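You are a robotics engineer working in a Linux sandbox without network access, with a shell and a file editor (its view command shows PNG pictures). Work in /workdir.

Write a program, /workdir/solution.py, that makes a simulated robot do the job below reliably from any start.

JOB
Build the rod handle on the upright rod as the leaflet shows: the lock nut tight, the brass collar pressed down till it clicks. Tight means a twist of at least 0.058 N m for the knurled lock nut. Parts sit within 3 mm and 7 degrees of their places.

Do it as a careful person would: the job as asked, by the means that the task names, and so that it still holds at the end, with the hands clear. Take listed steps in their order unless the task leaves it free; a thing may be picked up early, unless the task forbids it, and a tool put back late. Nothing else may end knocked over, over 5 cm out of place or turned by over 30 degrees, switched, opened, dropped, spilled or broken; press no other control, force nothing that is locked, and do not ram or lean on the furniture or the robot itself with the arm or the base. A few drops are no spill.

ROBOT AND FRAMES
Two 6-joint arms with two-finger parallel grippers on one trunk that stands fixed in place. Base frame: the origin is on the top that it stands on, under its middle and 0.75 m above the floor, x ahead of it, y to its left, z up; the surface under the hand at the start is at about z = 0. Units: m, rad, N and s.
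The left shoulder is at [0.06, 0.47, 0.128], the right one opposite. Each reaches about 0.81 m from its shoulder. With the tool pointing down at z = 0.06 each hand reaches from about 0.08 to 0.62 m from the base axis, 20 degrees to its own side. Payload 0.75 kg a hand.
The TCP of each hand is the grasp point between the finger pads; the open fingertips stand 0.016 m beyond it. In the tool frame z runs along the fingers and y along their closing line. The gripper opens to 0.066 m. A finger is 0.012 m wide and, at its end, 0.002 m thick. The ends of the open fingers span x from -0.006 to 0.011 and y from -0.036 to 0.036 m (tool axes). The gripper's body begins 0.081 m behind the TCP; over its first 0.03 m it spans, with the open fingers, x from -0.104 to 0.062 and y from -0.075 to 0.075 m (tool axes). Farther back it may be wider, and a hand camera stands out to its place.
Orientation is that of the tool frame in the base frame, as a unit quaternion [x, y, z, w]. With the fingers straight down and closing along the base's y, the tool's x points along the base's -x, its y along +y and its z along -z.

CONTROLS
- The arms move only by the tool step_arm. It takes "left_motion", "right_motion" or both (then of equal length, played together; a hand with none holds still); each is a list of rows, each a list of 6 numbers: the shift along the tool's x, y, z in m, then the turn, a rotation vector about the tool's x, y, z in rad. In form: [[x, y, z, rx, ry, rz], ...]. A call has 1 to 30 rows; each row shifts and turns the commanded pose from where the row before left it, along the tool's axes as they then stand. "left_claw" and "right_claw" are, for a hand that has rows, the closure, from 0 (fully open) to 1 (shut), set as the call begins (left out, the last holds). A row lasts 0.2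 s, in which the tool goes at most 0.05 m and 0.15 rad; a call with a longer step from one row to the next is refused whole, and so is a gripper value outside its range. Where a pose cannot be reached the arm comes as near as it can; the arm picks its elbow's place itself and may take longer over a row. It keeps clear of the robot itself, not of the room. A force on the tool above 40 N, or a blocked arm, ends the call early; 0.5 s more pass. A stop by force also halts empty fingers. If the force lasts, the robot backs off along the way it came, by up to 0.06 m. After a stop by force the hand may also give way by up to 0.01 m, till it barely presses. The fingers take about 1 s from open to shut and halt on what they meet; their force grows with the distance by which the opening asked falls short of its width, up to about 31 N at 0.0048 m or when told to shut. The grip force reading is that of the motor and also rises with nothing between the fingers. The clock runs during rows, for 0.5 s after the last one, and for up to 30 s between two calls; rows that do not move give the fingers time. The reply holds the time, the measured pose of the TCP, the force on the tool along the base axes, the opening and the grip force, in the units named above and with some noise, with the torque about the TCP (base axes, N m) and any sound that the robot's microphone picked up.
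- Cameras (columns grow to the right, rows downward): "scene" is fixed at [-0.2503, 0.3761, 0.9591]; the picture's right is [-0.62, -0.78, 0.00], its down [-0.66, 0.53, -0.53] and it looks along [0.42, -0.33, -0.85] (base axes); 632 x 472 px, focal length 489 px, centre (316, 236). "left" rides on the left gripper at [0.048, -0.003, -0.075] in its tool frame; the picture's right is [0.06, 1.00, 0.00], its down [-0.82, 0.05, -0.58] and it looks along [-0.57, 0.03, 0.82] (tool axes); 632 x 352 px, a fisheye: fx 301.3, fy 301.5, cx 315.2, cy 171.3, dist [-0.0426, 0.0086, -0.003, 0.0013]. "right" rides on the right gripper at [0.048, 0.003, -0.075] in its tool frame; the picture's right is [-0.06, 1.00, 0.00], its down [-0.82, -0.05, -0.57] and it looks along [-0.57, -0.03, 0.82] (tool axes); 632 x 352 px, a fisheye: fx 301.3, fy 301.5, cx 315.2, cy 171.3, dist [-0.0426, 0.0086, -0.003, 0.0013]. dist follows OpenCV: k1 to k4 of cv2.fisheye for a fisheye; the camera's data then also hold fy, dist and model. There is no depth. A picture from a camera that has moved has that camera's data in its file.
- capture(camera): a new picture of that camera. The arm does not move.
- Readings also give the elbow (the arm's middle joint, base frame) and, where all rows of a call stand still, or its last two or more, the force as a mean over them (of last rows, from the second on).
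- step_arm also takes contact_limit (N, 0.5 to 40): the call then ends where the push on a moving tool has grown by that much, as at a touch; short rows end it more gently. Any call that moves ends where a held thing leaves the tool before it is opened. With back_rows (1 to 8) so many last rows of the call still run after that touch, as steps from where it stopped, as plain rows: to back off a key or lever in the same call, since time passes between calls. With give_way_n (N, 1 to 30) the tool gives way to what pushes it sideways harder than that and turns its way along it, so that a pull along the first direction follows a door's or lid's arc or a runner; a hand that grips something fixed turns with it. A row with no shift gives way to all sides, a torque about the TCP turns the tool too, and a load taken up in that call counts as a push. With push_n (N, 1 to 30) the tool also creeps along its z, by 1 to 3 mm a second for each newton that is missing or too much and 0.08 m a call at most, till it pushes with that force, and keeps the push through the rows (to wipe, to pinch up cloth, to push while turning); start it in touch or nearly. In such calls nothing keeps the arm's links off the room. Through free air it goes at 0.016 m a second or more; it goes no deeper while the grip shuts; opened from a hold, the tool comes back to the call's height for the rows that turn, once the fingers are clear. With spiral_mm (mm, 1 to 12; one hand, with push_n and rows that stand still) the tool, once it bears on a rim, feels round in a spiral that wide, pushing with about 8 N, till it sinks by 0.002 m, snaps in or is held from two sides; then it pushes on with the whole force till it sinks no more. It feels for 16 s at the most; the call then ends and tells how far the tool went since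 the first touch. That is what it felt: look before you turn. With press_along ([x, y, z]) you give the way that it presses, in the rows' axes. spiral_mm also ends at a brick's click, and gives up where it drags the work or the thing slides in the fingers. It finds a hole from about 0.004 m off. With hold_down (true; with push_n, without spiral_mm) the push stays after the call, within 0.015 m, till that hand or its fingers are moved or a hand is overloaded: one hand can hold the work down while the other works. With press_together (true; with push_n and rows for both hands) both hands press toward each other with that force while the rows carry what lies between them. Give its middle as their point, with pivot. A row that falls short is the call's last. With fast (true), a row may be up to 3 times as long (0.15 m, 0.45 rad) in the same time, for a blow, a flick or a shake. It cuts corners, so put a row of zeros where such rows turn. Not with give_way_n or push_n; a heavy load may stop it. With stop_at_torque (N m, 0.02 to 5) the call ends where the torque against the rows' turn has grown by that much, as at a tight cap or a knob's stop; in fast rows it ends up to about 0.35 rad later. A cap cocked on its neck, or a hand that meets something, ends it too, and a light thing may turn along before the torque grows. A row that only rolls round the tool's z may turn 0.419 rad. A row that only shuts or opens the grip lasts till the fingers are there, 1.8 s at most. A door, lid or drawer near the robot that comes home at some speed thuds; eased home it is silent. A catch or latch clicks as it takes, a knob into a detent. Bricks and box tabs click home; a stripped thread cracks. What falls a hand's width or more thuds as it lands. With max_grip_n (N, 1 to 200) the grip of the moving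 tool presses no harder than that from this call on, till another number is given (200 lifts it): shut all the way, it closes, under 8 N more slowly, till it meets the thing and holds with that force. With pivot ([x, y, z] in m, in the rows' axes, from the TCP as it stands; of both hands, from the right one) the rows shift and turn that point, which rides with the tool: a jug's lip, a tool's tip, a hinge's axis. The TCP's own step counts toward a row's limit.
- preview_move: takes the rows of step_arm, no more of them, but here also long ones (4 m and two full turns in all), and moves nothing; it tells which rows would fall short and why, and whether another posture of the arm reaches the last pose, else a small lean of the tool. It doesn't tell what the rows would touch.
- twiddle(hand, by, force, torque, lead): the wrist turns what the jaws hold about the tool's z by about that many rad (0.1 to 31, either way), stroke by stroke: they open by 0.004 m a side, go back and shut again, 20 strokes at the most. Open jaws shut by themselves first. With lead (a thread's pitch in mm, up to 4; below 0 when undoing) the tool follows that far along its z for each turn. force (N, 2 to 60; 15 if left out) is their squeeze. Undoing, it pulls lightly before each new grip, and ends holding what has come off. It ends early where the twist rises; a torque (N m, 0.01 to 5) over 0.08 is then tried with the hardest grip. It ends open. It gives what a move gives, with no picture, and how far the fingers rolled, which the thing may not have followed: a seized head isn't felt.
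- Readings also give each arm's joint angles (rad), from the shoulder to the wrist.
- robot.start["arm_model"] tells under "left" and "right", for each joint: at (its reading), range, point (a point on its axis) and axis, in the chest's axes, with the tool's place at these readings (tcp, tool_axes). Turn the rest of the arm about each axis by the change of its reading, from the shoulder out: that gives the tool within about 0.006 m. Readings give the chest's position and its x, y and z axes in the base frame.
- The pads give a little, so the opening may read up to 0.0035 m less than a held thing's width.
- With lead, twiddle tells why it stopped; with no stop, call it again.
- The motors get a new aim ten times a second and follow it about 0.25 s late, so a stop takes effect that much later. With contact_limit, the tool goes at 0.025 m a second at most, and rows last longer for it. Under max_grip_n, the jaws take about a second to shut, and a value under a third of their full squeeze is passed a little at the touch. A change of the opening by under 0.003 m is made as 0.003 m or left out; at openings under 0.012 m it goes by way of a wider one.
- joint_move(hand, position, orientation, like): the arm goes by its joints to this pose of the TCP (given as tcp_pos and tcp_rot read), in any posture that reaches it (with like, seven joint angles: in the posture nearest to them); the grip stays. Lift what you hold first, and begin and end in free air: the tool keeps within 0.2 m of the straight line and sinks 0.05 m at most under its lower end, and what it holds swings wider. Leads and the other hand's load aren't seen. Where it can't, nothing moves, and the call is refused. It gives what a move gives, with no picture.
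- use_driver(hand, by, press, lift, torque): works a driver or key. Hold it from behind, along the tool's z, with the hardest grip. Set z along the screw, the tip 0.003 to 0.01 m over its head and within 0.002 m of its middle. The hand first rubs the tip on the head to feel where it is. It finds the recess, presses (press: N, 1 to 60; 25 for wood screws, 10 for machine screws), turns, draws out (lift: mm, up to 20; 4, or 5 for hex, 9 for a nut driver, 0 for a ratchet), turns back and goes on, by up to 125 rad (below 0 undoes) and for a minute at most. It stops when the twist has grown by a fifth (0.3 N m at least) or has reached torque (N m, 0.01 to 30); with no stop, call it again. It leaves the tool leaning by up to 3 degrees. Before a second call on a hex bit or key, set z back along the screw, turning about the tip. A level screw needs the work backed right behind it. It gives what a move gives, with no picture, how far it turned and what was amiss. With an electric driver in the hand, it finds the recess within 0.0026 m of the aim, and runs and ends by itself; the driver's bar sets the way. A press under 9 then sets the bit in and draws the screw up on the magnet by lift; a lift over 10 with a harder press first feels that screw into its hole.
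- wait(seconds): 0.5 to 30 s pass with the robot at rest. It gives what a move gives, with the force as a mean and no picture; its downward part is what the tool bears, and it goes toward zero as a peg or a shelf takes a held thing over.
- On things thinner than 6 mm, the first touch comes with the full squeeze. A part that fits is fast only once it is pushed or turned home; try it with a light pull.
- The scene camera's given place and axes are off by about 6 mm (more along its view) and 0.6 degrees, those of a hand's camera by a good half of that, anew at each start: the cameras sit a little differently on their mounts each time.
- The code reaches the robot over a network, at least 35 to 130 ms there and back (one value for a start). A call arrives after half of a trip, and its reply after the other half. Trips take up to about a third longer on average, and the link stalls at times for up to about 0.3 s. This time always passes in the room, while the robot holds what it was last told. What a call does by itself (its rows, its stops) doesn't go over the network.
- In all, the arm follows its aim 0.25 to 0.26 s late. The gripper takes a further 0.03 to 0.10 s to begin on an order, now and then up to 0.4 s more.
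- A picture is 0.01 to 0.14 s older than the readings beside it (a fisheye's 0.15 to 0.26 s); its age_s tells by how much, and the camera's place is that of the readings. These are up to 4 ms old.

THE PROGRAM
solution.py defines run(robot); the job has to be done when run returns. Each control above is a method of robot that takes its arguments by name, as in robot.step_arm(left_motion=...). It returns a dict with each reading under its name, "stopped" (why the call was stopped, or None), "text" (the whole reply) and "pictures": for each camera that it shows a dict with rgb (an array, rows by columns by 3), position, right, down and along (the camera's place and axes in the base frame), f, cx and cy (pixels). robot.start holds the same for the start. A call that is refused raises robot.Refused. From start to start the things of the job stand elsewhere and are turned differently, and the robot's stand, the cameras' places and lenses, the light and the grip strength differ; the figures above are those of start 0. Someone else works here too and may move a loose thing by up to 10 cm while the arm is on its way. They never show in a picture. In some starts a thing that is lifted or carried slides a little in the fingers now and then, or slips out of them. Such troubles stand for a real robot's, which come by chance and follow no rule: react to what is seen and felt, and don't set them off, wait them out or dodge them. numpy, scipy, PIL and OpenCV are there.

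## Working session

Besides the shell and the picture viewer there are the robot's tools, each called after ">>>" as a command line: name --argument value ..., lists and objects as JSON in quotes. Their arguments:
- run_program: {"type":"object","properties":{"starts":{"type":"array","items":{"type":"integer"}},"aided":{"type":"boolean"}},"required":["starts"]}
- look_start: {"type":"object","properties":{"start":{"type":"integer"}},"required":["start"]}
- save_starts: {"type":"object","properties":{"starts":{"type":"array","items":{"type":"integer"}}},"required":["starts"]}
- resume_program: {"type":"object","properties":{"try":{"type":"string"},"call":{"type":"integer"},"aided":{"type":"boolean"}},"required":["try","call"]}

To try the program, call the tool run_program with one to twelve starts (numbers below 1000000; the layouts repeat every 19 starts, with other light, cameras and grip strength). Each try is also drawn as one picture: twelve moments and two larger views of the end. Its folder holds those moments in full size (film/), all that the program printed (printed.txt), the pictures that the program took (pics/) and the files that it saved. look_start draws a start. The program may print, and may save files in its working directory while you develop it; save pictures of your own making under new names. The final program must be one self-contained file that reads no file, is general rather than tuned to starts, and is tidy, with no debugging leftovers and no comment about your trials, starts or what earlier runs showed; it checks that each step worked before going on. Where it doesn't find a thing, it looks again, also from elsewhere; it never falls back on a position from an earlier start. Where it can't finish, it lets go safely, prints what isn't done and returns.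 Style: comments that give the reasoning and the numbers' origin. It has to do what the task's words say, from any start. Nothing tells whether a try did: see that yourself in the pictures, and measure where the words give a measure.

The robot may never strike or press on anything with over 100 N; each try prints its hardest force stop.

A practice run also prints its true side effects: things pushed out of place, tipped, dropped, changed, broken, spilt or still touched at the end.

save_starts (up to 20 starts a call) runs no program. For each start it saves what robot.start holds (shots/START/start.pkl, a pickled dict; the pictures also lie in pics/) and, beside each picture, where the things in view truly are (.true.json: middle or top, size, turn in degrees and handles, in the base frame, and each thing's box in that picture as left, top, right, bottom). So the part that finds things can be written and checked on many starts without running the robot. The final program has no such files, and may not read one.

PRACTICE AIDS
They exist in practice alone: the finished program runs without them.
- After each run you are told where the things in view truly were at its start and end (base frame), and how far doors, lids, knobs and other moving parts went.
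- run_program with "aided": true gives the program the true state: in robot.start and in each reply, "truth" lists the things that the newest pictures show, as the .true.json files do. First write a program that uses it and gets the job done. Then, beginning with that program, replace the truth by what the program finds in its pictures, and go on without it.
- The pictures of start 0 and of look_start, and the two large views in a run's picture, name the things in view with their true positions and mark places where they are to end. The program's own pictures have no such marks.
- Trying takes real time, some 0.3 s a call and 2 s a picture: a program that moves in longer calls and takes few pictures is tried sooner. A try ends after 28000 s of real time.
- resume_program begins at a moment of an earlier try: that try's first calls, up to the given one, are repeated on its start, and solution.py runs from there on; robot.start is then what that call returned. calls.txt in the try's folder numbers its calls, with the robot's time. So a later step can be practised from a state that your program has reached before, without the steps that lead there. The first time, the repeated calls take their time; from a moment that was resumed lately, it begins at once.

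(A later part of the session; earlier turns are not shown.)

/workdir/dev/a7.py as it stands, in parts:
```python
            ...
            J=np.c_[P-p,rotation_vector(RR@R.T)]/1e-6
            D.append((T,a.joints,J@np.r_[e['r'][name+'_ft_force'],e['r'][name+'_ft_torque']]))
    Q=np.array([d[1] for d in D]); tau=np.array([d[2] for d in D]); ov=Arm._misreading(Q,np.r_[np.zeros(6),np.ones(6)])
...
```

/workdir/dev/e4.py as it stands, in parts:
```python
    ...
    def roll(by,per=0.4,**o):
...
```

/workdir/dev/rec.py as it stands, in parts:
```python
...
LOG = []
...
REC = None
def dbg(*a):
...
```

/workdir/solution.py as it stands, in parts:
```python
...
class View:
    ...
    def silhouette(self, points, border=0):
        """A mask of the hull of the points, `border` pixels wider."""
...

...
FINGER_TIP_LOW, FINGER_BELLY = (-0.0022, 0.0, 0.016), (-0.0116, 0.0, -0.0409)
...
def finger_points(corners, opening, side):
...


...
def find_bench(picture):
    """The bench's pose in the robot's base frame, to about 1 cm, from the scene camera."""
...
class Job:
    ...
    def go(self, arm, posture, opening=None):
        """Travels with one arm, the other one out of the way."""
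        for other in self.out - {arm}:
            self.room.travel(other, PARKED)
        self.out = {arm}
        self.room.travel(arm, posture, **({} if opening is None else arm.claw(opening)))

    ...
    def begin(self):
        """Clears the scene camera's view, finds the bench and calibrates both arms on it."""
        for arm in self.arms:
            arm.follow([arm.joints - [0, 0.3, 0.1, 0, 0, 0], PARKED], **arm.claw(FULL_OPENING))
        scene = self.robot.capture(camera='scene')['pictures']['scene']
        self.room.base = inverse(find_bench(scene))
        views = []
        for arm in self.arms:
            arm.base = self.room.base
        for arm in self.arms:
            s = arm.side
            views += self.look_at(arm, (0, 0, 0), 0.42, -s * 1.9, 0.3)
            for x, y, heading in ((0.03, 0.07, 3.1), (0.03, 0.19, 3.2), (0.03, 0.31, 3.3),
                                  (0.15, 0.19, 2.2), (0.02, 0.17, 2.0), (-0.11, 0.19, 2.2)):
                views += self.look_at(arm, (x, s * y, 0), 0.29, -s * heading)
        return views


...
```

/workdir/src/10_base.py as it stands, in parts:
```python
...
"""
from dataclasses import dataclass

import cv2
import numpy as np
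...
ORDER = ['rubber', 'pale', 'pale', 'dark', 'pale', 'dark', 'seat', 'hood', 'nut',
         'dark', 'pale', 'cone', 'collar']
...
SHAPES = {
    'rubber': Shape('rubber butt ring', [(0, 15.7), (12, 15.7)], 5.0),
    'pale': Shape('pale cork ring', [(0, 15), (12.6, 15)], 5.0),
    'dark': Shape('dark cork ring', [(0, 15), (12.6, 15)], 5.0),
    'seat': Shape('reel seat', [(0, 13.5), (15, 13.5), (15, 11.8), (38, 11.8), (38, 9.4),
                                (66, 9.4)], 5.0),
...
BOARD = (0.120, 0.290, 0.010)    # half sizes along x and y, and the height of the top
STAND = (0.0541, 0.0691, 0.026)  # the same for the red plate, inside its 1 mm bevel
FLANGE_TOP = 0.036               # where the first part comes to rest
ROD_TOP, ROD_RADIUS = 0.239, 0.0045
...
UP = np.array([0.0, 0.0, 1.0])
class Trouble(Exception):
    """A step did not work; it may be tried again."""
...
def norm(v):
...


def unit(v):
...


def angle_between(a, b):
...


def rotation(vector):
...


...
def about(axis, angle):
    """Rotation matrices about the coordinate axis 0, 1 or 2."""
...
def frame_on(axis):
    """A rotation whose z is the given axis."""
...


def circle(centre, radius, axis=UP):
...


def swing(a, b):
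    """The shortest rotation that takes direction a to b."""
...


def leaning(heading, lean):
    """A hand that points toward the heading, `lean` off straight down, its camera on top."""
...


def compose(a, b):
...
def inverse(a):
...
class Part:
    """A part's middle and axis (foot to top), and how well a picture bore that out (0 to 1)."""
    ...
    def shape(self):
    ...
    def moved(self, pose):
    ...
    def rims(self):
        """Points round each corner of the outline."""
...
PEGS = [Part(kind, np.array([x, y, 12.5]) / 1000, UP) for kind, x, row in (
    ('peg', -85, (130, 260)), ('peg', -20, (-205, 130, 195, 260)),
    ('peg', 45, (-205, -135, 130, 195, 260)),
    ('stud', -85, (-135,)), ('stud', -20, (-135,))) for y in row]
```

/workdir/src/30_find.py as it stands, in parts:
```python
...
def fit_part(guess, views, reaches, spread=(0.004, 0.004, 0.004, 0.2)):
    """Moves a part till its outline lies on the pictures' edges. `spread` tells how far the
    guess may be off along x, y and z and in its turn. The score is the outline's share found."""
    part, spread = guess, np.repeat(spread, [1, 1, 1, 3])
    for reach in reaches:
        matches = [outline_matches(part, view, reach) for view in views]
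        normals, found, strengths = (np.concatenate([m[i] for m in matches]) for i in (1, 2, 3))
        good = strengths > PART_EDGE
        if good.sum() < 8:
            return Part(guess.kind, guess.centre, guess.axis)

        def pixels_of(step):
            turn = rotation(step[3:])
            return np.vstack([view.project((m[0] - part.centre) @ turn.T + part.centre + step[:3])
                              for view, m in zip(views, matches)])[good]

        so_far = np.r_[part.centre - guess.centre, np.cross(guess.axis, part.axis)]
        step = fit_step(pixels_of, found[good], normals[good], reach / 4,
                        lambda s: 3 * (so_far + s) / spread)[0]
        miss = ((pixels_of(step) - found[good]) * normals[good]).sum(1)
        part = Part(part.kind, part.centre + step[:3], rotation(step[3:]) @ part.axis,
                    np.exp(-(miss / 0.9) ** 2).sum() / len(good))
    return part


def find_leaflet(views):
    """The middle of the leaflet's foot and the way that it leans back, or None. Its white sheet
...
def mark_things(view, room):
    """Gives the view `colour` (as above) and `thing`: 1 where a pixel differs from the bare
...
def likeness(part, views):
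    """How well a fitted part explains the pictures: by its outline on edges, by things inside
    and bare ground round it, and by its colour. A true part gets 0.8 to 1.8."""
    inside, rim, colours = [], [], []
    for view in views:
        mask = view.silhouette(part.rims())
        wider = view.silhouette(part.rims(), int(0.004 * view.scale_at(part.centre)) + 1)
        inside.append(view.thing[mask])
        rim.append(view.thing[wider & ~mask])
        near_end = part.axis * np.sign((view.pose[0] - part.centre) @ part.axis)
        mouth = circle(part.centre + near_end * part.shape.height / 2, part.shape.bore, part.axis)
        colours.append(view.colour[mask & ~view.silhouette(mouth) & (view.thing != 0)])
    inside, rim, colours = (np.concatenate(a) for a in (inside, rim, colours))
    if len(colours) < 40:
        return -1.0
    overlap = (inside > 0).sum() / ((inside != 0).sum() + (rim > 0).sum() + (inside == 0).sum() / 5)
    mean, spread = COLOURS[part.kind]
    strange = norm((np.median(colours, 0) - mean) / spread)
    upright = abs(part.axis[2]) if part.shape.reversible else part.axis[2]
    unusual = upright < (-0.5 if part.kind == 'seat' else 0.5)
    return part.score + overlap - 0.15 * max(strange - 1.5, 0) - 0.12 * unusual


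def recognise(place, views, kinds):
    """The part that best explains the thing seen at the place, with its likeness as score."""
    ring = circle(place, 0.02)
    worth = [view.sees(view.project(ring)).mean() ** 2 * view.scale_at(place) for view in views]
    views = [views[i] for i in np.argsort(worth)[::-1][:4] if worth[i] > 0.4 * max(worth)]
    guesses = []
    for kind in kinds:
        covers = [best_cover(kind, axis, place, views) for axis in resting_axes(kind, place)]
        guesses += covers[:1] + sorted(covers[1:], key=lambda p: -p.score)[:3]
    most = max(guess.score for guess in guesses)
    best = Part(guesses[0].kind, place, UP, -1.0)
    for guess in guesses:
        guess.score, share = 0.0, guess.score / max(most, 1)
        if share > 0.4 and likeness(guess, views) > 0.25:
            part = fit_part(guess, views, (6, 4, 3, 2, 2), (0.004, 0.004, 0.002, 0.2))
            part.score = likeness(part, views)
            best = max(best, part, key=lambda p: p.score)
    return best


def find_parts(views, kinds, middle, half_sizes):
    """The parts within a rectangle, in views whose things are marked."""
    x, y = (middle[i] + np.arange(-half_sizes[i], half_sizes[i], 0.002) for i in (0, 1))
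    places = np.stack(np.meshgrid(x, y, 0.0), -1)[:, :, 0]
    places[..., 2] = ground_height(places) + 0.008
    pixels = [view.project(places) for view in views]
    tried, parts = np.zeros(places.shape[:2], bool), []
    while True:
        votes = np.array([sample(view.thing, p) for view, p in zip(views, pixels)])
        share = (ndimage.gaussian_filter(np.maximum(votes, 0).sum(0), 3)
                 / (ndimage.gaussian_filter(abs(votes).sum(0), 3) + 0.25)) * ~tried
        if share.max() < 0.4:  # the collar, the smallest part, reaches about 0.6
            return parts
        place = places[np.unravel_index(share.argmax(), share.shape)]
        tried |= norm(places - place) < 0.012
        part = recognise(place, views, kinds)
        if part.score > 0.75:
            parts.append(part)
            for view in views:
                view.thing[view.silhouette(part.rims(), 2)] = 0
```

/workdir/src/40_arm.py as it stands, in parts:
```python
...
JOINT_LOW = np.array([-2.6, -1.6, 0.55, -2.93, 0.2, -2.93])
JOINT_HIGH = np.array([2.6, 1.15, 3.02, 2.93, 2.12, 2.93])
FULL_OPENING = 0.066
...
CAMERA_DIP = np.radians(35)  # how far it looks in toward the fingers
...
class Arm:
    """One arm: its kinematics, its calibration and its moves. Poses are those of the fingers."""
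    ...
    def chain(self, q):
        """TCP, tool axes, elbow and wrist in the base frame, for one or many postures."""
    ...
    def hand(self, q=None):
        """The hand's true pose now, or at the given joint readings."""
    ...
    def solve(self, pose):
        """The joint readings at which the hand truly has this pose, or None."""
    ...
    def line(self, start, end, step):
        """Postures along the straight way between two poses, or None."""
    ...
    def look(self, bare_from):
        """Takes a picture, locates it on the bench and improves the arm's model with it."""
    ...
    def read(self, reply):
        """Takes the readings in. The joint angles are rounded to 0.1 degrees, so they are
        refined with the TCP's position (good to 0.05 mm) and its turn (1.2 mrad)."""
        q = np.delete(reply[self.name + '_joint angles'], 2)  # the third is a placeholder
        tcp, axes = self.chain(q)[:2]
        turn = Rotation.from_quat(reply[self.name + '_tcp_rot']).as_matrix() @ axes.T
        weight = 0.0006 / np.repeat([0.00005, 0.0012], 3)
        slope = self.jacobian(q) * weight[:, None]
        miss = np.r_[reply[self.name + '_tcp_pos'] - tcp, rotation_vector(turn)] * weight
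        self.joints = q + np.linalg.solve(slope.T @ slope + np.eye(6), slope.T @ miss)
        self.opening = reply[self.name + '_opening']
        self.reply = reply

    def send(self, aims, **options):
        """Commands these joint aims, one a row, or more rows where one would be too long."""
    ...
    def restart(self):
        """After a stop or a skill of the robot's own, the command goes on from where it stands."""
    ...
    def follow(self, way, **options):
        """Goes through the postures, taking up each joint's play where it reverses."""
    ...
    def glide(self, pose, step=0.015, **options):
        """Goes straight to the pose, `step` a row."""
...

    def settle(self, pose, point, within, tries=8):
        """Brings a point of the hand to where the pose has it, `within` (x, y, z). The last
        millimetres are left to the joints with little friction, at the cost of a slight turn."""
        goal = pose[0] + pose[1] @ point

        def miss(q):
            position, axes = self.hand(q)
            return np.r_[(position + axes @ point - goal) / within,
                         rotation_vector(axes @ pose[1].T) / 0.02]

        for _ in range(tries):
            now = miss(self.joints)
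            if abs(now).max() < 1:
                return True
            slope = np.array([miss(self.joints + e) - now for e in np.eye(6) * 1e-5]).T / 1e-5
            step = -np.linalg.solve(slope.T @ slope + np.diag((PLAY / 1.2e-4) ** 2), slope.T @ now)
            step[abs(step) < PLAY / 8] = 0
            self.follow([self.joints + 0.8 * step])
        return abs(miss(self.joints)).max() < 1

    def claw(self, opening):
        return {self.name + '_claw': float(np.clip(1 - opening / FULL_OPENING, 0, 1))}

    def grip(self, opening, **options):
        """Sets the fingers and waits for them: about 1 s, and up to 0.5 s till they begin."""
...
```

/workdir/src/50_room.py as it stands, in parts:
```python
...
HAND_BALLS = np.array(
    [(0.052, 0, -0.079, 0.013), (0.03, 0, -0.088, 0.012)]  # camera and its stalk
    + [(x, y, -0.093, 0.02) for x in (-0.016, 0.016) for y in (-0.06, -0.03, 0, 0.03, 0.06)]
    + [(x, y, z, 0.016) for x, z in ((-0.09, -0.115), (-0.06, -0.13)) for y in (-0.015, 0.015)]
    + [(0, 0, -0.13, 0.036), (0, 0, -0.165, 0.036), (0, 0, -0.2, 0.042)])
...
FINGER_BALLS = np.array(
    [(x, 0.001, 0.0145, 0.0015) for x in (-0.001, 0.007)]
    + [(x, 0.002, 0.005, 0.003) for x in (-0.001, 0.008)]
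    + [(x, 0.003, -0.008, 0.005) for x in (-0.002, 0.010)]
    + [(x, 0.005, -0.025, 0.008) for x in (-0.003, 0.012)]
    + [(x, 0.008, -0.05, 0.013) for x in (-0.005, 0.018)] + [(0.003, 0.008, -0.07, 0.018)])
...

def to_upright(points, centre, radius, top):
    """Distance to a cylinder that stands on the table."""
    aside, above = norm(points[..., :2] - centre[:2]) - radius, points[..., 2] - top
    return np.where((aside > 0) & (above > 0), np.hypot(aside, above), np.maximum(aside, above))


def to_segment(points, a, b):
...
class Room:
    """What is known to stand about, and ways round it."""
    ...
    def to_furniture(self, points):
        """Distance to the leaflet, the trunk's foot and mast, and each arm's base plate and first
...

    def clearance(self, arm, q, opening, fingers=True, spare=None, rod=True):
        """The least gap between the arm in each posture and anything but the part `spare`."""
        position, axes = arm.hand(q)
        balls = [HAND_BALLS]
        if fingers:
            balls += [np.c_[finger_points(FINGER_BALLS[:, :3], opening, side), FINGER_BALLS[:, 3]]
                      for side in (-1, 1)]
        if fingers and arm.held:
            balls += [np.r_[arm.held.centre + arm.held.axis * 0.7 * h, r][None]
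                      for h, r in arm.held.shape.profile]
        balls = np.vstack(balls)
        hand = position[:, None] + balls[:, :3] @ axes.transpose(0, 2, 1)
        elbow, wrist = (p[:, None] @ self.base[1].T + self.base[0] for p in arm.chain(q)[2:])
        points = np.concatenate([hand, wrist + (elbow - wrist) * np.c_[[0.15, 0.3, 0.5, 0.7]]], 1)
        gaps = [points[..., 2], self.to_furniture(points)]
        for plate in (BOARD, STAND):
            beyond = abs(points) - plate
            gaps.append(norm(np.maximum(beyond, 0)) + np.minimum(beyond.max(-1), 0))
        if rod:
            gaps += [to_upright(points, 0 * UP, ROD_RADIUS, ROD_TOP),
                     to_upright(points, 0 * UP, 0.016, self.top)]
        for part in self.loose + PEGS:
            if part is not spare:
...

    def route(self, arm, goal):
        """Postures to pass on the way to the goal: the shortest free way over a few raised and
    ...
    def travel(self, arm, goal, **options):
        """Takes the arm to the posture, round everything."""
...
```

```bash
cd /workdir && python3 - <<'E'
s=open('src/30_find.py').read()
s=s.replace("A true part gets 0.8 to 1.8.","True parts get over 1.3, shadows under 1.").replace("part.score > 0.75","part.score > 1.1")
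s=s.replace('''            part = fit_part(guess, views, (6, 4, 3, 2, 2), (0.004, 0.004, 0.002, 0.2))
            part.score = likeness(part, views)
            best = max(best, part, key=lambda p: p.score)
''','''            # Most parts stand level, so a tilt has to fit clearly better to be believed.
            for tilt, bonus in ((0.2, 0), (1e-4, 0.05))[:1 + int(abs(guess.axis[2]))]:
                part = fit_part(guess, views, (6, 4, 3, 2, 2), (0.004, 0.004, 0.002, tilt))
                part.score = likeness(part, views) + bonus
                best = max(best, part, key=lambda p: p.score)
''')
open('src/30_find.py','w').write(s)

s=open('src/50_room.py').read()
a=s.index("    def clearance(self"); b=s.index("    def route(self")
s=s[:a]+'''    def gaps(self, arm, q, balls, spare=None):
        """For each posture, how far the balls (in the hand's frame) keep from the ground, and how
        far from all else but the part `spare`."""
        position, axes = arm.hand(q)
        points = position[:, None] + balls[:, :3] @ axes.transpose(0, 2, 1)
        ground = [points[..., 2]]
        for plate in (BOARD, STAND):
            beyond = abs(points) - plate
            ground.append(norm(np.maximum(beyond, 0)) + np.minimum(beyond.max(-1), 0))
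        shoulder, elbow = (p @ self.base[1].T + self.base[0] for p in (arm.shoulder, arm.chain(q)[2]))
        others = [self.to_furniture(points), to_upright(points, 0 * UP, ROD_RADIUS, ROD_TOP),
                  to_upright(points, 0 * UP, 0.016, self.top),
                  to_segment(points, shoulder, elbow[:, None]) - 0.035]
        for part in self.loose + PEGS:
            if part is not spare:
                local = abs((points - part.centre) @ frame_on(part.axis))
                others.append(to_upright(local, 0 * UP, part.shape.radius, part.shape.height / 2))
        return [(np.min(gaps, axis=0) - balls[:, 3]).min(1) for gaps in (ground, others)]

    def body_gap(self, arm, q):
        """The least gap round the forearm and the hand, without its fingers, in each posture."""
        elbow, wrist = (p @ self.base[1].T + self.base[0] for p in arm.chain(q)[2:])
        forearm = np.linspace(wrist, elbow, 9)
        gaps = np.minimum(self.to_furniture(forearm), to_upright(forearm, 0 * UP, 0.016, ROD_TOP))
        return np.min([*self.gaps(arm, q, HAND_BALLS), gaps.min(0) - 0.04], axis=0)

    def clearance(self, arm, q, opening):
        """The least gap round the whole arm and what it holds, in each posture."""
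        balls = finger_balls(opening)
        if arm.held:
            balls = np.r_[balls, [np.r_[arm.held.centre + arm.held.axis * 0.7 * h, r]
                                  for h, r in arm.held.shape.profile]]
        return np.min([*self.gaps(arm, q, balls), self.body_gap(arm, q)], axis=0)

'''+s[b:]
s=s.replace('''def to_upright(''','''def finger_balls(*openings):
    return np.vstack([np.c_[finger_points(FINGER_BALLS[:, :3], opening, side), FINGER_BALLS[:, 3]]
                      for side in (-1, 1) for opening in openings])


def to_upright(''',1)
open('src/50_room.py','w').write(s)

s=open('src/40_arm.py').read()
s=s.replace('''        self.reply = reply
''','''        self.reply = reply
        self.heard += ' '.join(line for line in reply['text'].splitlines() if 'heard' in line)
''')
s=s.replace('''    def settle(self''','''    def shift(self, by, step=0.015, **options):
        position, axes = self.hand()
        self.glide((position + by, axes), step, **options)

    def carried(self):
        """The held part as it stands in the room."""
        return self.held.moved(self.hand())

    def settle(self''')
open('src/40_arm.py','w').write(s)
E
cat > src/60_job.py <<'E'


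# ---------------------------------------------------------------------------------------------
# The job
# ---------------------------------------------------------------------------------------------

PARKED = np.array([0.0, -0.5, 1.75, 0.0, 1.88, 0.0])  # high, ahead of the arm's own shoulder
OPEN_VIEW = np.radians(8)  # the fingers leave most free this far above the camera's axis
ROOM_TO_GRIP = 0.014       # how much wider than a part the fingers open
# What the left camera looks at (x, y) to cover its half of the bench, and the hand's heading.
SURVEY = ((0.03, 0.07, -3.1), (0.03, 0.19, -3.2), (0.03, 0.31, -3.3), (0.15, 0.19, -2.2),
          (0.13, 0.05, -2.0), (0.02, 0.17, -2.0), (-0.11, 0.22, -2.2), (-0.10, 0.08, -2.2))
WIDE_SURVEY = ((0.28, 0.05, -1.5), (0.28, 0.25, -1.5), (0.2, 0.42, -2.0), (0.05, 0.42, -2.6),
               (-0.15, 0.3, -2.9), (-0.15, 0.15, -2.9), (0.0, 0.05, -1.6), (0.06, 0.0, -2.6))


def final_feet():
    """The height of each part's foot in the finished handle. The hood rests on the seat's
    shoulder and the nut on the hood; all else is stacked end to end."""
    feet, top = [], FLANGE_TOP
    for kind in ORDER:
        on_seat = {'hood': 0.038, 'nut': SHAPES['hood'].height}.get(kind)
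        feet.append(feet[-1] + on_seat if on_seat else top)
        top = max(top, feet[-1] + SHAPES[kind].height)
    return feet


@dataclass
class Grasp:
    worth: float
    arm: Arm
    pose: tuple
    rise: np.ndarray  # the way up from it that keeps the part between the fingers
    width: float


class Job:
    def __init__(self, robot):
        self.robot = robot
        nowhere = (np.zeros(3), np.eye(3))
        self.arms = [Arm(robot, name, nowhere) for name in ('left', 'right')]
        self.room = Room(nowhere)
        self.out = set()  # the arms that are not parked

    # Getting about ----------------------------------------------------------------------------

    def go(self, arm, posture, opening=None):
        """Travels with one arm, the other one out of the way."""
        if posture is None:
            raise Trouble('a pose is out of reach')
        for other in self.out - {arm}:
            self.room.travel(other, PARKED)
        self.out = {arm}
        self.room.travel(arm, posture, **({} if opening is None else arm.claw(opening)))

    def viewpoint(self, arm, target, distance, heading, slant):
        """A free posture from which the camera sees the target, near to the view asked."""
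        for farther in (0, 0.05, 0.1):
            for turn in (0, 0.3, -0.3, 0.6, -0.6, 1.0, -1.0, 1.5, -1.5):
                for more in (0, 0.25, -0.25):
                    ray = leaning(heading + turn, slant + more)[:, 2] * (distance + farther)
                    axes = leaning(heading + turn, slant + more + CAMERA_DIP - OPEN_VIEW)
                    q = arm.solve((target - ray - axes @ arm.camera_on_hand[0], axes))
                    if q is not None and self.room.clearance(arm, q[None], FULL_OPENING)[0] > 0.03:
                        return q
        return None

    def look_at(self, arm, target, distance, heading, slant=0.2):
        q = self.viewpoint(arm, np.array(target, float), distance, heading, slant)
        if q is None:
            return []
        self.go(arm, q, FULL_OPENING)
        return [arm.look(self.room.top)]

    # Finding things ---------------------------------------------------------------------------

    def begin(self):
        """Clears the scene camera's view, finds the bench and calibrates both arms on it."""
        for arm in self.arms:
            arm.follow([arm.joints - [0, 0.3, 0.1, 0, 0, 0], PARKED], **arm.claw(FULL_OPENING))
        scene = self.robot.capture(camera='scene')['pictures']['scene']
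        self.room.base = inverse(find_bench(scene))
        for arm in self.arms:
            arm.base = self.room.base
        views = self.survey(SURVEY)
        self.room.leaflet = find_leaflet(views) or self.room.leaflet
        self.take_stock(views)

    def survey(self, stations):
        views = []
        for arm in self.arms:
            views += self.look_at(arm, (0, 0, 0), 0.42, -arm.side * 1.9, 0.3)
            for x, y, heading in stations:
                views += self.look_at(arm, (x, arm.side * y, 0), 0.29, arm.side * heading)
        return views

    def take_stock(self, views, middle=(0.08, 0), half_sizes=(0.31, 0.52)):
        """Brings the list of loose parts up to date with the views. Returns those seen."""
        for view in views:
            mark_things(view, self.room)
        gone = [part for part in self.room.loose if sum(
            view.thing[view.silhouette(part.rims())].sum() for view in views) < -100]
        found = find_parts(views, sorted(set(ORDER)), middle, half_sizes)
        self.room.loose = found + [part for part in self.room.loose if part not in gone and all(
            norm(part.centre - other.centre) > 0.016 for other in found)]
        return found

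    def single_out(self, kind):
        """A loose part of this kind, just seen from close by. One that has been moved is sought
        round its last place, then all over the bench, and then beyond it."""
        surveys = [SURVEY, WIDE_SURVEY]
        for _ in range(8):
            known = [part for part in self.room.loose if part.kind == kind]
            if not known:
                if not surveys:
                    break
                self.take_stock(self.survey(surveys.pop(0)))
                continue
            grasp, part = max(((self.plan(part), part) for part in known),
                              key=lambda pair: pair[0].worth if pair[0] else -np.inf)
            arm = grasp.arm if grasp else self.arms[int(part.centre[1] < 0)]
            for distance, half_size in ((0.16 + part.shape.height / 2, 0.05), (0.3, 0.14)):
                views = [view for heading in (-1.7, -3.2) for view in
                         self.look_at(arm, part.centre, distance, arm.side * heading, 0.4)]
                found = self.take_stock(views, part.centre, (half_size, half_size))
                for seen in found:
                    if seen.kind == kind and norm(seen.centre - part.centre) < 0.025:
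                        return seen
            if part in self.room.loose:
                self.room.loose.remove(part)
        raise Trouble(f'no {SHAPES[kind].name} is to be seen')

    # Taking a part ----------------------------------------------------------------------------

    def plan(self, part):
        """The best grasp of a part, or None. The fingers close across its axis, and the hand
        leans at least 45 degrees from that axis, so that the rod will pass before the camera."""
        # The seat is taken by its barrel or its thread, a ring as low as can be.
        levels = (0.021, 0.045) if part.kind == 'seat' else (0.0015, 0.003, 0.005)
        ends = (1, -1) if part.shape.reversible else (1,)
        best = None
        for end, (lean, past), (rank, level), heading, arm in product(
                ends, ((45, 0.002), (60, 0.004), (75, 0.006), (90, 0.007), (100, 0.007)),
                enumerate(levels), np.radians(np.arange(0, 360, 15)), self.arms):
            frame = frame_on(end * part.axis) @ about(2, heading)
            axes = frame @ leaning(0, np.radians(lean))
            worth = -rank * 1.5 - (lean - 45) / 20 - 4 * abs(axes[2, 1])
            if axes[2, 2] > -0.6 or (best and worth + 10 < best.worth):
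                continue
            level -= part.shape.height / 2
            pose = (part.centre + frame @ [past, 0, level] - axes @ FINGER_TIP_LOW, axes)
            rise = unit(UP - axes[2, 1] * axes[:, 1])
            way = arm.line((pose[0] + rise * 0.06, axes), pose, 0.016)
            if way is None:
                continue
            width = 2 * np.interp(level, *part.shape.profile.T)
            fingers = finger_balls(*(width + np.linspace(0, ROOM_TO_GRIP, 3)))
            ground, others = self.room.gaps(arm, way, fingers, spare=part)
            # Enough is 1.7 mm under the fingertips, 5 mm beside them and 12 mm round the hand.
            gap = min(ground.min() / 0.0017, others.min() / 0.005,
                      self.room.body_gap(arm, way).min() / 0.012)
            to_limits = np.minimum(way - JOINT_LOW, JOINT_HIGH - way).min()
            # The calibration is best near the postures in which the arm has looked about.
            worth += (10 * min(gap, 1) - 15 * max(0.2 - to_limits, 0)
                      - 0.7 * abs(way[-1, 2:] - [1.7, 0.4, 1.2, 1.6]).sum())
            if gap > 0.25 and (best is None or worth > best.worth):
                best = Grasp(worth, arm, pose, rise, width)
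        return best

    def take(self, part):
        """Picks the part up, looking at it twice more on the way. Returns the arm."""
        grasp = self.plan(part)
        if grasp is None:
            raise Trouble(f'the {part.shape.name} lies where the fingers cannot get at it')
        arm, (position, axes) = grasp.arm, grasp.pose
        self.go(arm, arm.solve((position + grasp.rise * 0.045, axes)), grasp.width + ROOM_TO_GRIP)
        seen, tip = part, np.array(FINGER_TIP_LOW)
        for above, within in ((0.018, (0.0015, 0.0015, 0.003)), (0, (0.0012, 0.0012, 0.0008))):
            seen = fit_part(seen, [arm.look(self.room.top)], (8, 5, 3, 2),
                            (0.002, 0.002, 0.0003, 0.003))
            if seen.score < 0.25:
                raise Trouble(f'the {part.shape.name} is no longer where it was')
            pose = (position + seen.centre - part.centre + grasp.rise * above, axes)
            arm.glide((pose[0] + grasp.rise * 0.001, axes), 0.006)
            arm.settle(pose, tip, np.array(within))
        arm.grip(0)
        if abs(arm.opening - grasp.width + 0.0015) > 0.0035:  # the pads give up to 3.5 mm
            raise Trouble(f'the fingers did not close on the {part.shape.name}')
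        self.room.loose.remove(part)
        held = seen.moved(inverse(arm.hand()))
        # The flat pads centre the part and set its axis square to their closing line.
        arm.held = Part(part.kind, held.centre * [1, 0, 1], unit(held.axis * [1, 0, 1]))
        if part.shape.reversible and held.axis[0] < 0:
            arm.held.axis *= -1
        arm.shift(grasp.rise * 0.045, 0.01)
        self.measure(arm)
        return arm

    def measure(self, arm):
        """Looks how the part sits in the fingers now, for it may have slid. Returns how far its
        foot has moved."""
        if arm.opening < 0.012:
            raise Trouble(f'the {arm.held.shape.name} has slipped out')
        view = arm.look(self.room.top)
        known = arm.carried()
        fits = [fit_part(known, [view], (5, 3, 2, 2), (0.001, 0.001, 0.0005, 0.01))]
        fits[0].score += 0.06  # a slide has to fit clearly better to be believed
        closing, ahead = arm.hand()[1][:, 1], np.cross(arm.hand()[1][:, 1], known.axis)
        for turn, shift in product((0, -0.3, 0.3), (0, -0.004, 0.004)):
            guess = Part(known.kind, known.centre + ahead * shift,
                         rotation(closing * turn) @ known.axis)
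            fits.append(fit_part(guess, [view], (12, 8, 5, 3, 2, 2)))
        best = max(fits, key=lambda part: part.score)
        if best.score < 0.25:
            raise Trouble(f'the {known.shape.name} is not to be seen in the fingers')
        arm.held = best.moved(inverse(arm.hand()))
        return norm(best.foot - known.foot)

    # Threading --------------------------------------------------------------------------------

    @staticmethod
    def upright(arm, heading, foot):
        """The hand's pose in which the held part stands upright with its foot there."""
        lean = np.arctan2(arm.held.axis[0], -arm.held.axis[2])
        axes = leaning(heading, lean)
        axes = swing(axes @ arm.held.axis, UP) @ axes
        return foot - axes @ arm.held.foot, axes

    def rod_heading(self, arm):
        """A heading in which the hand can bring its part over the rod. Along the board the camera
        sees the most of it, and slightly toward the trunk the wrist is well bent."""
        for turn in (0, 0.25, -0.25, 0.5, -0.5, 0.8, -0.8, 1.2, -1.2):
            heading = -arm.side * (1.92 + turn)
            way = arm.line(*(self.upright(arm, heading, UP * (ROD_TOP + z)) for z in (0.04, -0.05)),
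                           0.01)
            if way is not None and self.room.body_gap(arm, way).min() > 0.004:
                return heading
        raise Trouble('the part cannot be brought over the rod as it is held')

    def slip_over(self, arm, heading, mouth, depth):
        """Lowers the held part over an end (a point) by the depth. It goes in short steps, each
        steered anew, since the arm drifts by millimetres on a longer one. Where the part
        catches, it is lifted, measured and tried again slightly to one side."""
        for aside in [0 * UP] * 2 + list(circle(0 * UP, 0.0008)[::6]):
            target = mouth + aside
            arm.glide(self.upright(arm, heading, target + UP * 0.006), 0.008)
            arm.settle(self.upright(arm, heading, target + UP * 0.003), arm.held.foot,
                       np.array([0.0007, 0.0007, 0.002]))
            free, lag = (arm.aim, arm.slack), 0.0
            foot = arm.carried().foot
            # The arm gives about 2 N a mm: 6 mm of lag is a clear but gentle touch.
            while foot[2] > mouth[2] - depth + 0.001 and lag < 0.006:
                step = np.r_[np.clip(0.7 * (target - foot)[:2], -0.0008, 0.0008), -0.0025]
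                arm.glide(self.upright(arm, heading, foot + step))
                wanted, foot = foot + step, arm.carried().foot
                lag = max(lag + foot[2] - wanted[2], 0)
            self.measure(arm)
            part = arm.carried()
            if (part.foot[2] < mouth[2] - depth + 0.003 and norm((part.foot - mouth)[:2]) < 0.003
                    and angle_between(part.axis, UP) < 0.2):
                return
            if lag > 0.003:
                arm.send([free[0]])
                arm.slack = free[1]
            arm.shift(UP * (mouth[2] + 0.008 - arm.carried().rims()[:, 2].min()), 0.004)
            self.measure(arm)
        raise Trouble(f'the {arm.held.shape.name} does not go on')

    def thread(self, arm, foot):
        """Puts the held part on the rod and leads it down to near its place."""
        kind, heading = arm.held.kind, self.rod_heading(arm)
        ahead = about(2, heading)[:, 0]
        # From just before the rod, one picture shows both the part and the rod's tip.
        self.go(arm, arm.solve(self.upright(arm, heading, UP * (ROD_TOP + 0.02) - ahead * 0.038)))
        self.measure(arm)
        for _ in range(3):
            arm.glide(self.upright(arm, heading, UP * (ROD_TOP + 0.01) - ahead * 0.026))
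            if self.measure(arm) < 0.001:
                break
        depth = {'seat': 0.025, 'collar': 0.01}.get(kind, 0.014)
        self.slip_over(arm, heading, UP * ROD_TOP, depth)
        if kind in ('hood', 'nut'):
            arm.glide(self.upright(arm, heading, UP * (self.room.top + 0.012)), 0.008)
            self.measure(arm)
            self.slip_over(arm, heading, UP * self.room.top, 0.008)
        elif kind != 'collar':
            way = [arm.solve(self.upright(arm, heading, UP * z))
                   for z in np.arange(foot + 0.004, arm.carried().foot[2], 0.008)[::-1]]
            arm.follow(list(takewhile(
                lambda q: q is not None and self.room.body_gap(arm, q[None])[0] > 0.003, way)))
        return heading

    def let_go(self, arm):
        """Opens the fingers and draws them back, level, from round the rod."""
        arm.grip(min(max(arm.opening, 0.03) + ROOM_TO_GRIP, FULL_OPENING), max_grip_n=200)
        arm.held = None
        position, axes = arm.hand()
        ahead = unit(np.cross(axes[:, 1], UP))
        if norm(position[:2]) < 0.03:
            arm.shift(UP * 0.01 - ahead * 0.045, 0.01)
        else:
            arm.shift(UP * 0.04, 0.01)

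    def height_on_rod(self, arm, kind, foot):
        """How far above its place the part sits."""
        view = arm.look(foot + SHAPES[kind].height + 0.01)
        fits = [fit_part(Part(kind, UP * (foot + SHAPES[kind].height / 2 + above), UP), [view],
                         (4, 3, 2), (0.0005, 0.0005, 0.003, 0.003))
                for above in np.arange(-0.012, 0.03, 0.003)]
        dbg('on rod', [(round((p.foot[2] - foot) * 1e3, 1).item(), round(float(p.score), 2)) for p in fits])
        return max(fits, key=lambda part: part.score).foot[2] - foot

    def put_on(self, kind, foot):
        arm = self.take(self.single_out(kind))
        heading = self.thread(arm, foot)
        if kind == 'collar':
            self.press_collar(arm, heading, foot)
        self.let_go(arm)
        self.room.top = max(self.room.top, foot + SHAPES[kind].height)
        self.height_on_rod(arm, kind, foot)

    # The nut and the collar -------------------------------------------------------------------

    def tighten(self, foot):
        """Screws the nut down. The seat would spin along, so the other hand holds it."""
        turner, holder = sorted(self.arms, key=lambda arm: norm(compose(arm.base, (arm.shoulder, np.eye(3)))[0]))
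        # The fingers point straight down, their tips 4 mm above the hood. Their pads lie mostly
        # to the camera's side of the wrist's axis, so the nut is taken a little to that side.
        pinch = np.array([0.001, 0, 0.016])
        poses = [(UP * (foot + 0.004) - leaning(h, 0) @ pinch, leaning(h, 0))
                 for h in turner.side * np.radians([70, 80, 60, 90, 50])]
        pose = poses[0]
        outside = UP * 0.025 - pose[1][:, 0] * -0.045
        self.go(turner, turner.solve((pose[0] + outside, pose[1])), 0.05)
        turner.look(self.room.top)
        turner.glide((pose[0] + UP * 0.025, pose[1]), 0.008)
        turner.glide((pose[0] + UP * 0.002, pose[1]), 0.008)
        axes = leaning(-holder.side * 1.92, np.radians(80))
        hold = (UP * (foot - 0.03) - axes @ [0.003, 0, 0.006], axes)
        self.out = set(self.arms)
        self.room.travel(holder, holder.solve((hold[0] - axes[:, 2] * 0.05, axes)), **holder.claw(0.05))
        holder.look(self.room.top)
        holder.glide(hold, 0.008)
        holder.look(self.room.top)
        holder.settle(hold, UP * 0.006, np.array([0.0006, 0.0015, 0.0015]))
        holder.grip(0)
        holder.shift(-UP * 0.002)
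        for stroke in range(14):
            turner.look(self.room.top)
            turner.settle(pose, pinch, np.array([0.0007, 0.0007, 0.0012]))
            turner.grip(0, max_grip_n=10)
            start = turner.joints[5]
            stopped = turner.roll(3.0, 0.2, stop_at_torque=0.07)
            turned = abs(turner.joints[5] - start)
            dbg('stroke', stroke, turned, stopped, turner.opening, turner.hand()[0], turner.reply[turner.name + '_ft_torque'], holder.hand()[0])
            if stopped:
                for _ in range(10):
                    turner.roll(0.04, 0.04)
                    dbg('   ', turner.joints[5], turner.aim[5], turner.opening, turner.reply[turner.name + '_ft_torque'])
                    if abs(turner.reply[turner.name + '_ft_torque'][2]) > 0.2:
                        break
            turner.grip(0.04)
            turner.roll(-abs(turner.joints[5] - start), 0.4)
            if stopped:
                break
        turner.grip(0.05, max_grip_n=200)
        self.let_go(holder)
        self.room.travel(holder, PARKED)
        self.out = {turner}
        turner.glide((pose[0] + UP * 0.025, pose[1]), 0.008)
        turner.glide((pose[0] + outside, pose[1]), 0.008)

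    def press_collar(self, arm, heading, foot):
        arm.heard = ''
        for _ in range(12):
            arm.shift(-UP * 0.002)
            dbg('press', arm.carried().foot, arm.reply[arm.name + '_ft_force'], arm.heard)
            if 'click' in arm.heard:
                break
        self.measure(arm)
        arm.send([arm.joints])


def run(robot):
    job = Job(robot)
    job.begin()
    for kind, foot in zip(ORDER, final_feet()):
        for attempt in range(3):
            try:
                job.put_on(kind, foot)
                break
            except Trouble as trouble:
                print(kind, trouble)
                dbg('TROUBLE', traceback.format_exc())
                for arm in job.out:
                    if arm.held and arm.opening > 0.012:
                        return
                    job.let_go(arm)
        else:
            return
        if kind == 'nut':
            job.tighten(foot)
    for arm in job.arms:
        job.go(arm, PARKED)
E
python3 - <<'E'
s=open('/workdir/src/10_base.py').read()
s=s.replace("from dataclasses import dataclass\n","from dataclasses import dataclass\nfrom itertools import product, takewhile\n")
open('/workdir/src/10_base.py','w').write(s)
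s=open('/workdir/src/40_arm.py').read()
s=s.replace('''    def claw(self''','''    def roll(self, by, step, **options):
        """Turns the wrist about the tool's z, `step` a row. Returns why it stopped, if it did."""
        count = int(np.ceil(abs(by) / step - 1e-9)) or 1
        rows = [[0, 0, 0, 0, 0, by / count]] * count
        self.read(self.robot.step_arm(**{self.name + '_motion': rows}, **options))
        self.aim = self.aim - np.eye(6)[5] * self.side * by
        if self.reply['stopped']:
            self.restart()
        return self.reply['stopped']

    def claw(self''')
open('/workdir/src/40_arm.py','w').write(s)
E
cat >> dev/rec.py <<'E'
NAMES = {s.name: k for k, s in SHAPES.items()}
ORIGIN = {}
def truths(kind=None):
    out = []
    for t in REC.truth or []:
        if t['name'] in ('rod stand', 'rod work board'):
            c = np.array(t['centre'])
            if t['name'] in ORIGIN and norm(ORIGIN[t['name']] - c) > 0: dbg('   MOVED', t['name'], c, t['yaw'], t['tilt'])
            ORIGIN[t['name']] = c
    for t in REC.truth or []:
        if t['name'] in NAMES and kind in (None, NAMES[t['name']]) and 'rod stand' in ORIGIN:
            out.append((NAMES[t['name']], np.array(t['centre']) - ORIGIN['rod stand'] * [1, 1, 0], t))
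    return out
def versus(tag, p):
    T = truths(p.kind); s = ''
    if T:
        k, c, t = min(T, key=lambda x: norm(x[1] - p.centre)); s = f"err {((p.centre - c) * 1e3).round(1)} true tilt {t['tilt']} yaw {t['yaw']}"
    dbg('  ', tag, p.kind, (p.centre * 1e3).round(1), 'tilt %.1f score %.2f' % (np.degrees(angle_between(p.axis, UP)), p.score), s)
def wrap(cls, name, after):
    f = getattr(cls, name)
    def g(self, *a, **k):
        r = f(self, *a, **k); after(self, r, *a, **k); return r
    setattr(cls, name, g)
wrap(Job, 'single_out', lambda j, r, kind: versus('SINGLED', r))
def _after_measure(j, r, arm):
    versus('measure moved %.1f lean %.0f op %.1f' % (r * 1e3, np.degrees(np.arctan2(arm.held.axis[0], -arm.held.axis[2])), arm.opening * 1e3), arm.carried())
    LOG.append(dict(call='fit', n=REC.n, part=(arm.held.kind, arm.carried().centre, arm.carried().axis)))
wrap(Job, 'measure', _after_measure)
wrap(Job, 'plan', lambda j, g, p: dbg('   plan', p.kind, p.centre, g and (g.arm.name, round(g.worth, 1), g.pose[1][:, 2].round(2), g.arm.solve(g.pose).round(1))))
wrap(Job, 'take_stock', lambda j, r, *a: dbg('   stock', [(p.kind, round(float(p.score), 2)) for p in r], len(j.room.loose)))
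wrap(Arm, 'settle', lambda a, r, pose, point, *x: dbg('   settle', r, ((a.hand()[0] + a.hand()[1] @ point - pose[0] - pose[1] @ point) * 1e3).round(1)))
wrap(Arm, 'follow', lambda a, r, *x, **k: a.held and norm(a.carried().foot[:2]) < 0.01 and dbg('      foot', (a.carried().foot * 1e3).round(1), a.reply[a.name + '_ft_force']))
wrap(Job, 'height_on_rod', lambda j, r, *a: dbg('STACK', r, [(k, c * 1e3, t['tilt'], t['foot_top_z']) for k, c, t in sorted(truths(), key=lambda x: x[1][2]) if norm(c[:2]) < 0.02][-1:]))
E
cat > dev/build.sh <<'E'
cd /workdir && cat src/[1-6]*.py dev/rec.py > solution.py && python3 -c "import solution"
E
sh dev/build.sh; python3 - <<'E'
exec(open('/workdir/dev/lib.py').read())
print(leaning(np.radians(290),0), np.cos(np.radians(290)))
E
```

```text
[[ 0.342  -0.9397 -0.    ]
 [-0.9397 -0.342  -0.    ]
 [ 0.      0.     -1.    ]] 0.342020143325669
```

```bash
cd /workdir && python3 - <<'E'
s=open('src/60_job.py').read()
s=s.replace('''            turner.look(self.room.top)
            turner.settle(pose, pinch, np.array([0.0007, 0.0007, 0.0012]))
''','''            turner.roll(turner.side * (turner.joints[5] - 0.9) - 1.5, 0.4)
            turner.look(self.room.top)
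            axes = swing(turner.hand()[1][:, 2], -UP) @ turner.hand()[1]
            turner.settle((UP * (foot + 0.004) - axes @ pinch, axes), pinch, np.array([0.0007, 0.0007, 0.0012]))
''').replace('''            turner.roll(-abs(turner.joints[5] - start), 0.4)
''','').replace('''        turner.grip(0.05, max_grip_n=200)
''','''        turner.grip(0.05, max_grip_n=200)
        turner.roll(turner.side * (turner.joints[5] - turner.solve(pose)[5]), 0.4)
''')
open('src/60_job.py','w').write(s)
E
sh dev/build.sh
```

```text
(no output)
```

>>> run_program --starts '[9,11,19,31]' --aided true

```text
start 9: the program ran to its end; ended at 308 s after 265 calls; force stops 0; side effects: rod ring4 is still touched; picture: runs/016_start9/film.png
truly, at the start (base frame, m): rubber butt ring middle [0.208, 0.194, 0.016], turned -106.0 degrees; pale cork ring middle [0.151, 0.155, 0.016], turned -173.0 degrees; pale cork ring middle [0.277, 0.255, 0.016], turned -11.0 degrees; dark cork ring middle [0.034, 0.162, 0.006], turned 71.0 degrees; pale cork ring middle [0.335, 0.115, 0.006], turned 176.0 degrees; dark cork ring middle [0.088, 0.233, 0.016], turned -105.0 degrees; reel seat middle [0.285, -0.074, 0.043], turned 75.0 degrees; sliding hood middle [0.205, -0.253, 0.017], turned 115.0 degrees; dark cork ring middle [0.279, 0.077, 0.016], turned 3.0 degrees; pale cork ring middle [0.03, 0.324, 0.006], turned 59.0 degrees; cork nose cone middle [0.275, -0.208, 0.02], turned 70.0 degrees; knurled lock nut middle [0.097, -0.215, 0.016], turned -88.0 degrees; brass collar middle [0.205, -0.144, 0.015], turned -143.0 degrees; leaflet middle [0.478, -0.275, 0.133], turned -94.0 degrees; paint box middle [0.449, -0.69, 0.008], turned -175.0 degrees; art brush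 middle [0.644, -0.682, 0.126], turned 108.0 degrees
truly, at the end (base frame, m): rubber butt ring middle [0.194, -0.008, 0.042], turned -49.0 degrees; pale cork ring middle [0.151, 0.155, 0.016], turned -173.0 degrees; pale cork ring middle [0.194, -0.008, 0.054], turned 33.0 degrees; dark cork ring middle [0.034, 0.162, 0.006], turned 71.0 degrees; pale cork ring middle [0.184, 0.0, 0.256], turned -159.0 degrees; dark cork ring middle [0.088, 0.233, 0.016], turned -105.0 degrees; reel seat middle [0.285, -0.074, 0.043], turned 75.0 degrees; sliding hood middle [0.205, -0.253, 0.017], turned 115.0 degrees; dark cork ring middle [0.279, 0.077, 0.016], turned 2.0 degrees; pale cork ring middle [0.03, 0.324, 0.006], turned 59.0 degrees; cork nose cone middle [0.275, -0.208, 0.02], turned 70.0 degrees; knurled lock nut middle [0.097, -0.215, 0.016], turned -89.0 degrees; brass collar middle [0.205, -0.144, 0.015], turned -143.0 degrees; rod stand middle [0.194, -0.008, 0.125], turned -101.0 degrees; rod work board middle [0.183, 0.0, 0.008], turned -90.0 degrees; leaflet middle [0.478, -0.275, 0.133], turned -94.0 degrees
pale there is no free way
pale there is no free way
pale there is no free way
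pale the pale cork ring does not go on

start 11: the program ran to its end; ended at 450 s after 381 calls; force stops 0; side effects: rod ring5 is still touched; picture: runs/016_start11/film.png
truly, at the start (base frame, m): rubber butt ring middle [0.199, 0.245, 0.016], turned -173.0 degrees; pale cork ring middle [0.123, 0.168, 0.016], turned 163.0 degrees; pale cork ring middle [0.299, 0.225, 0.016], turned -135.0 degrees; dark cork ring middle [0.029, 0.115, 0.006], turned -170.0 degrees; pale cork ring middle [0.279, -0.065, 0.016], turned 159.0 degrees; dark cork ring middle [0.026, 0.235, 0.006], turned -108.0 degrees; reel seat middle [0.275, -0.176, 0.043], turned -172.0 degrees; sliding hood middle [0.021, -0.12, 0.007], turned 2.0 degrees; dark cork ring middle [0.294, 0.131, 0.016], turned 44.0 degrees; pale cork ring middle [0.019, 0.316, 0.006], turned 76.0 degrees; cork nose cone middle [0.227, -0.135, 0.02], turned -173.0 degrees; knurled lock nut middle [0.144, -0.262, 0.016], turned -113.0 degrees; brass collar middle [0.203, -0.097, 0.015], turned -165.0 degrees; leaflet middle [0.499, -0.263, 0.133], turned -92.0 degrees; paint box middle [0.449, -0.69, 0.008], turned -175.0 degrees; art brush middle [0.644, -0.682, 0.126], turned 108.0 degrees
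truly, at the end (base frame, m): rubber butt ring middle [0.187, -0.005, 0.042], turned -125.0 degrees; pale cork ring middle [0.187, -0.006, 0.092], turned -114.0 degrees; pale cork ring middle [0.187, -0.005, 0.067], turned -88.0 degrees; dark cork ring middle [0.029, 0.115, 0.006], turned -170.0 degrees; pale cork ring middle [0.187, -0.005, 0.054], turned 170.0 degrees; dark cork ring middle [0.182, -0.002, 0.253], turned 81.0 degrees; reel seat middle [0.275, -0.176, 0.043], turned -172.0 degrees; sliding hood middle [0.021, -0.12, 0.007], turned 2.0 degrees; dark cork ring middle [0.187, -0.005, 0.08], turned 67.0 degrees; pale cork ring middle [0.019, 0.316, 0.006], turned 76.0 degrees; cork nose cone middle [0.227, -0.136, 0.02], turned -173.0 degrees; knurled lock nut middle [0.144, -0.262, 0.016], turned -113.0 degrees; brass collar middle [0.203, -0.097, 0.015], turned -165.0 degrees; rod stand middle [0.187, -0.005, 0.125], turned -94.0 degrees; rod work board middle [0.183, 0.0, 0.008], turned -90.0 degrees; leaflet middle [0.499, -0.263, 0.133], turned -92.0 degrees
pale there is no free way
dark there is no free way
dark the dark cork ring does not go on

start 19: the program ran to its end; ended at 250 s after 194 calls; force stops 1, the hardest at 40 N; side effects: rod ring1 is still touched; rod stand is still touched; picture: runs/016_start19/film.png
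truly, at the start (base frame, m): rubber butt ring middle [0.204, 0.209, 0.016], turned -93.0 degrees; pale cork ring middle [0.196, 0.264, 0.016], turned -17.0 degrees; pale cork ring middle [0.265, 0.243, 0.016], turned -12.0 degrees; dark cork ring middle [0.077, 0.219, 0.016], turned 7.0 degrees; pale cork ring middle [0.308, -0.031, 0.014], turned -124.0 degrees; dark cork ring middle [0.023, 0.284, 0.006], turned 138.0 degrees; reel seat middle [0.334, -0.203, 0.021], turned -90.0 degrees; sliding hood middle [0.116, -0.209, 0.017], turned 39.0 degrees; dark cork ring middle [0.281, 0.124, 0.016], turned 39.0 degrees; pale cork ring middle [0.019, 0.198, 0.006], turned -40.0 degrees; cork nose cone middle [0.311, -0.093, 0.016], turned 156.0 degrees; knurled lock nut middle [0.057, -0.151, 0.012], turned 176.0 degrees; brass collar middle [0.035, -0.202, 0.005], turned 33.0 degrees; rod stand middle [0.183, 0.0, 0.125], turned -90.0 degrees; rod work board middle [0.183, 0.0, 0.008], turned -90.0 degrees; leaflet middle [0.461, -0.266, 0.133], turned -86.0 degrees
truly, at the end (base frame, m): rubber butt ring middle [0.198, -0.017, 0.042], turned -39.0 degrees; pale cork ring middle [0.178, -0.002, 0.125], turned 52.0 degrees; pale cork ring middle [0.199, -0.017, 0.054], turned 45.0 degrees; dark cork ring middle [0.077, 0.218, 0.016], turned 7.0 degrees; pale cork ring middle [0.308, -0.032, 0.014], turned -119.0 degrees; dark cork ring middle [0.023, 0.284, 0.006], turned 138.0 degrees; reel seat middle [0.334, -0.203, 0.021], turned -90.0 degrees; sliding hood middle [0.116, -0.21, 0.017], turned 39.0 degrees; dark cork ring middle [0.281, 0.123, 0.016], turned 39.0 degrees; pale cork ring middle [0.019, 0.198, 0.006], turned -40.0 degrees; cork nose cone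 middle [0.311, -0.094, 0.016], turned 159.0 degrees; knurled lock nut middle [0.057, -0.152, 0.013], turned 173.0 degrees; brass collar middle [0.035, -0.202, 0.005], turned 33.0 degrees; rod stand middle [0.199, -0.016, 0.125], turned -106.0 degrees; rod work board middle [0.183, -0.001, 0.008], turned -90.0 degrees; leaflet middle [0.461, -0.266, 0.133], turned -86.0 degrees
pale there is no free way
pale there is no free way
pale the arm stopped: stopped in row 20 (left hand): the force on the tool passed its limit at 40 N (the readings are from after the stop); the commanded pose is now the measured one

start 31: the program ran to its end; ended at 267 s after 236 calls; force stops 1, the hardest at 40 N; side effects: rod ring7 is still touched; rod stand is still touched; picture: runs/016_start31/film.png
truly, at the start (base frame, m): rubber butt ring middle [0.148, 0.217, 0.016], turned -75.0 degrees; pale cork ring middle [0.029, 0.103, 0.006], turned 129.0 degrees; pale cork ring middle [0.271, 0.182, 0.016], turned 84.0 degrees; dark cork ring middle [0.098, 0.332, 0.016], turned -33.0 degrees; pale cork ring middle [0.33, 0.359, 0.006], turned 158.0 degrees; dark cork ring middle [0.018, 0.324, 0.006], turned -150.0 degrees; reel seat middle [0.368, -0.016, 0.012], turned 69.0 degrees; sliding hood middle [0.018, -0.128, 0.007], turned 89.0 degrees; dark cork ring middle [0.31, 0.272, 0.013], turned -163.0 degrees; pale cork ring middle [0.141, 0.27, 0.016], turned -23.0 degrees; cork nose cone middle [0.311, 0.089, 0.017], turned -162.0 degrees; knurled lock nut middle [0.157, -0.113, 0.016], turned 17.0 degrees; brass collar middle [0.143, -0.211, 0.015], turned -112.0 degrees; paint box middle [0.449, -0.64, 0.008], turned -175.0 degrees; art brush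 middle [0.634, -0.638, 0.126], turned 140.0 degrees; art brush middle [0.644, -0.632, 0.126], turned 108.0 degrees
truly, at the end (base frame, m): rubber butt ring middle [0.193, 0.028, 0.042], turned -11.0 degrees; pale cork ring middle [0.029, 0.103, 0.006], turned 129.0 degrees; pale cork ring middle [0.194, 0.027, 0.055], turned 130.0 degrees; dark cork ring middle [0.098, 0.33, 0.016], turned -33.0 degrees; pale cork ring middle [0.33, 0.359, 0.006], turned 158.0 degrees; dark cork ring middle [0.018, 0.324, 0.006], turned -150.0 degrees; reel seat middle [0.368, -0.016, 0.012], turned 69.0 degrees; sliding hood middle [0.018, -0.128, 0.007], turned 89.0 degrees; dark cork ring middle [0.31, 0.271, 0.013], turned -159.0 degrees; pale cork ring middle [0.177, 0.044, 0.102], turned 74.0 degrees; cork nose cone middle [0.311, 0.087, 0.017], turned -158.0 degrees; knurled lock nut middle [0.157, -0.115, 0.016], turned 17.0 degrees; brass collar middle [0.143, -0.213, 0.015], turned -112.0 degrees; rod stand middle [0.193, 0.028, 0.125], turned -101.0 degrees; rod work board middle [0.183, 0.048, 0.008], turned -90.0 degrees; leaflet middle [0.509, -0.197, 0.133], turned -93.0 degrees
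pale there is no free way
pale the arm stopped: stopped in row 18 (left hand): the force on the tool passed its limit at 40 N (the readings are from after the stop); the commanded pose is now the measured one
```

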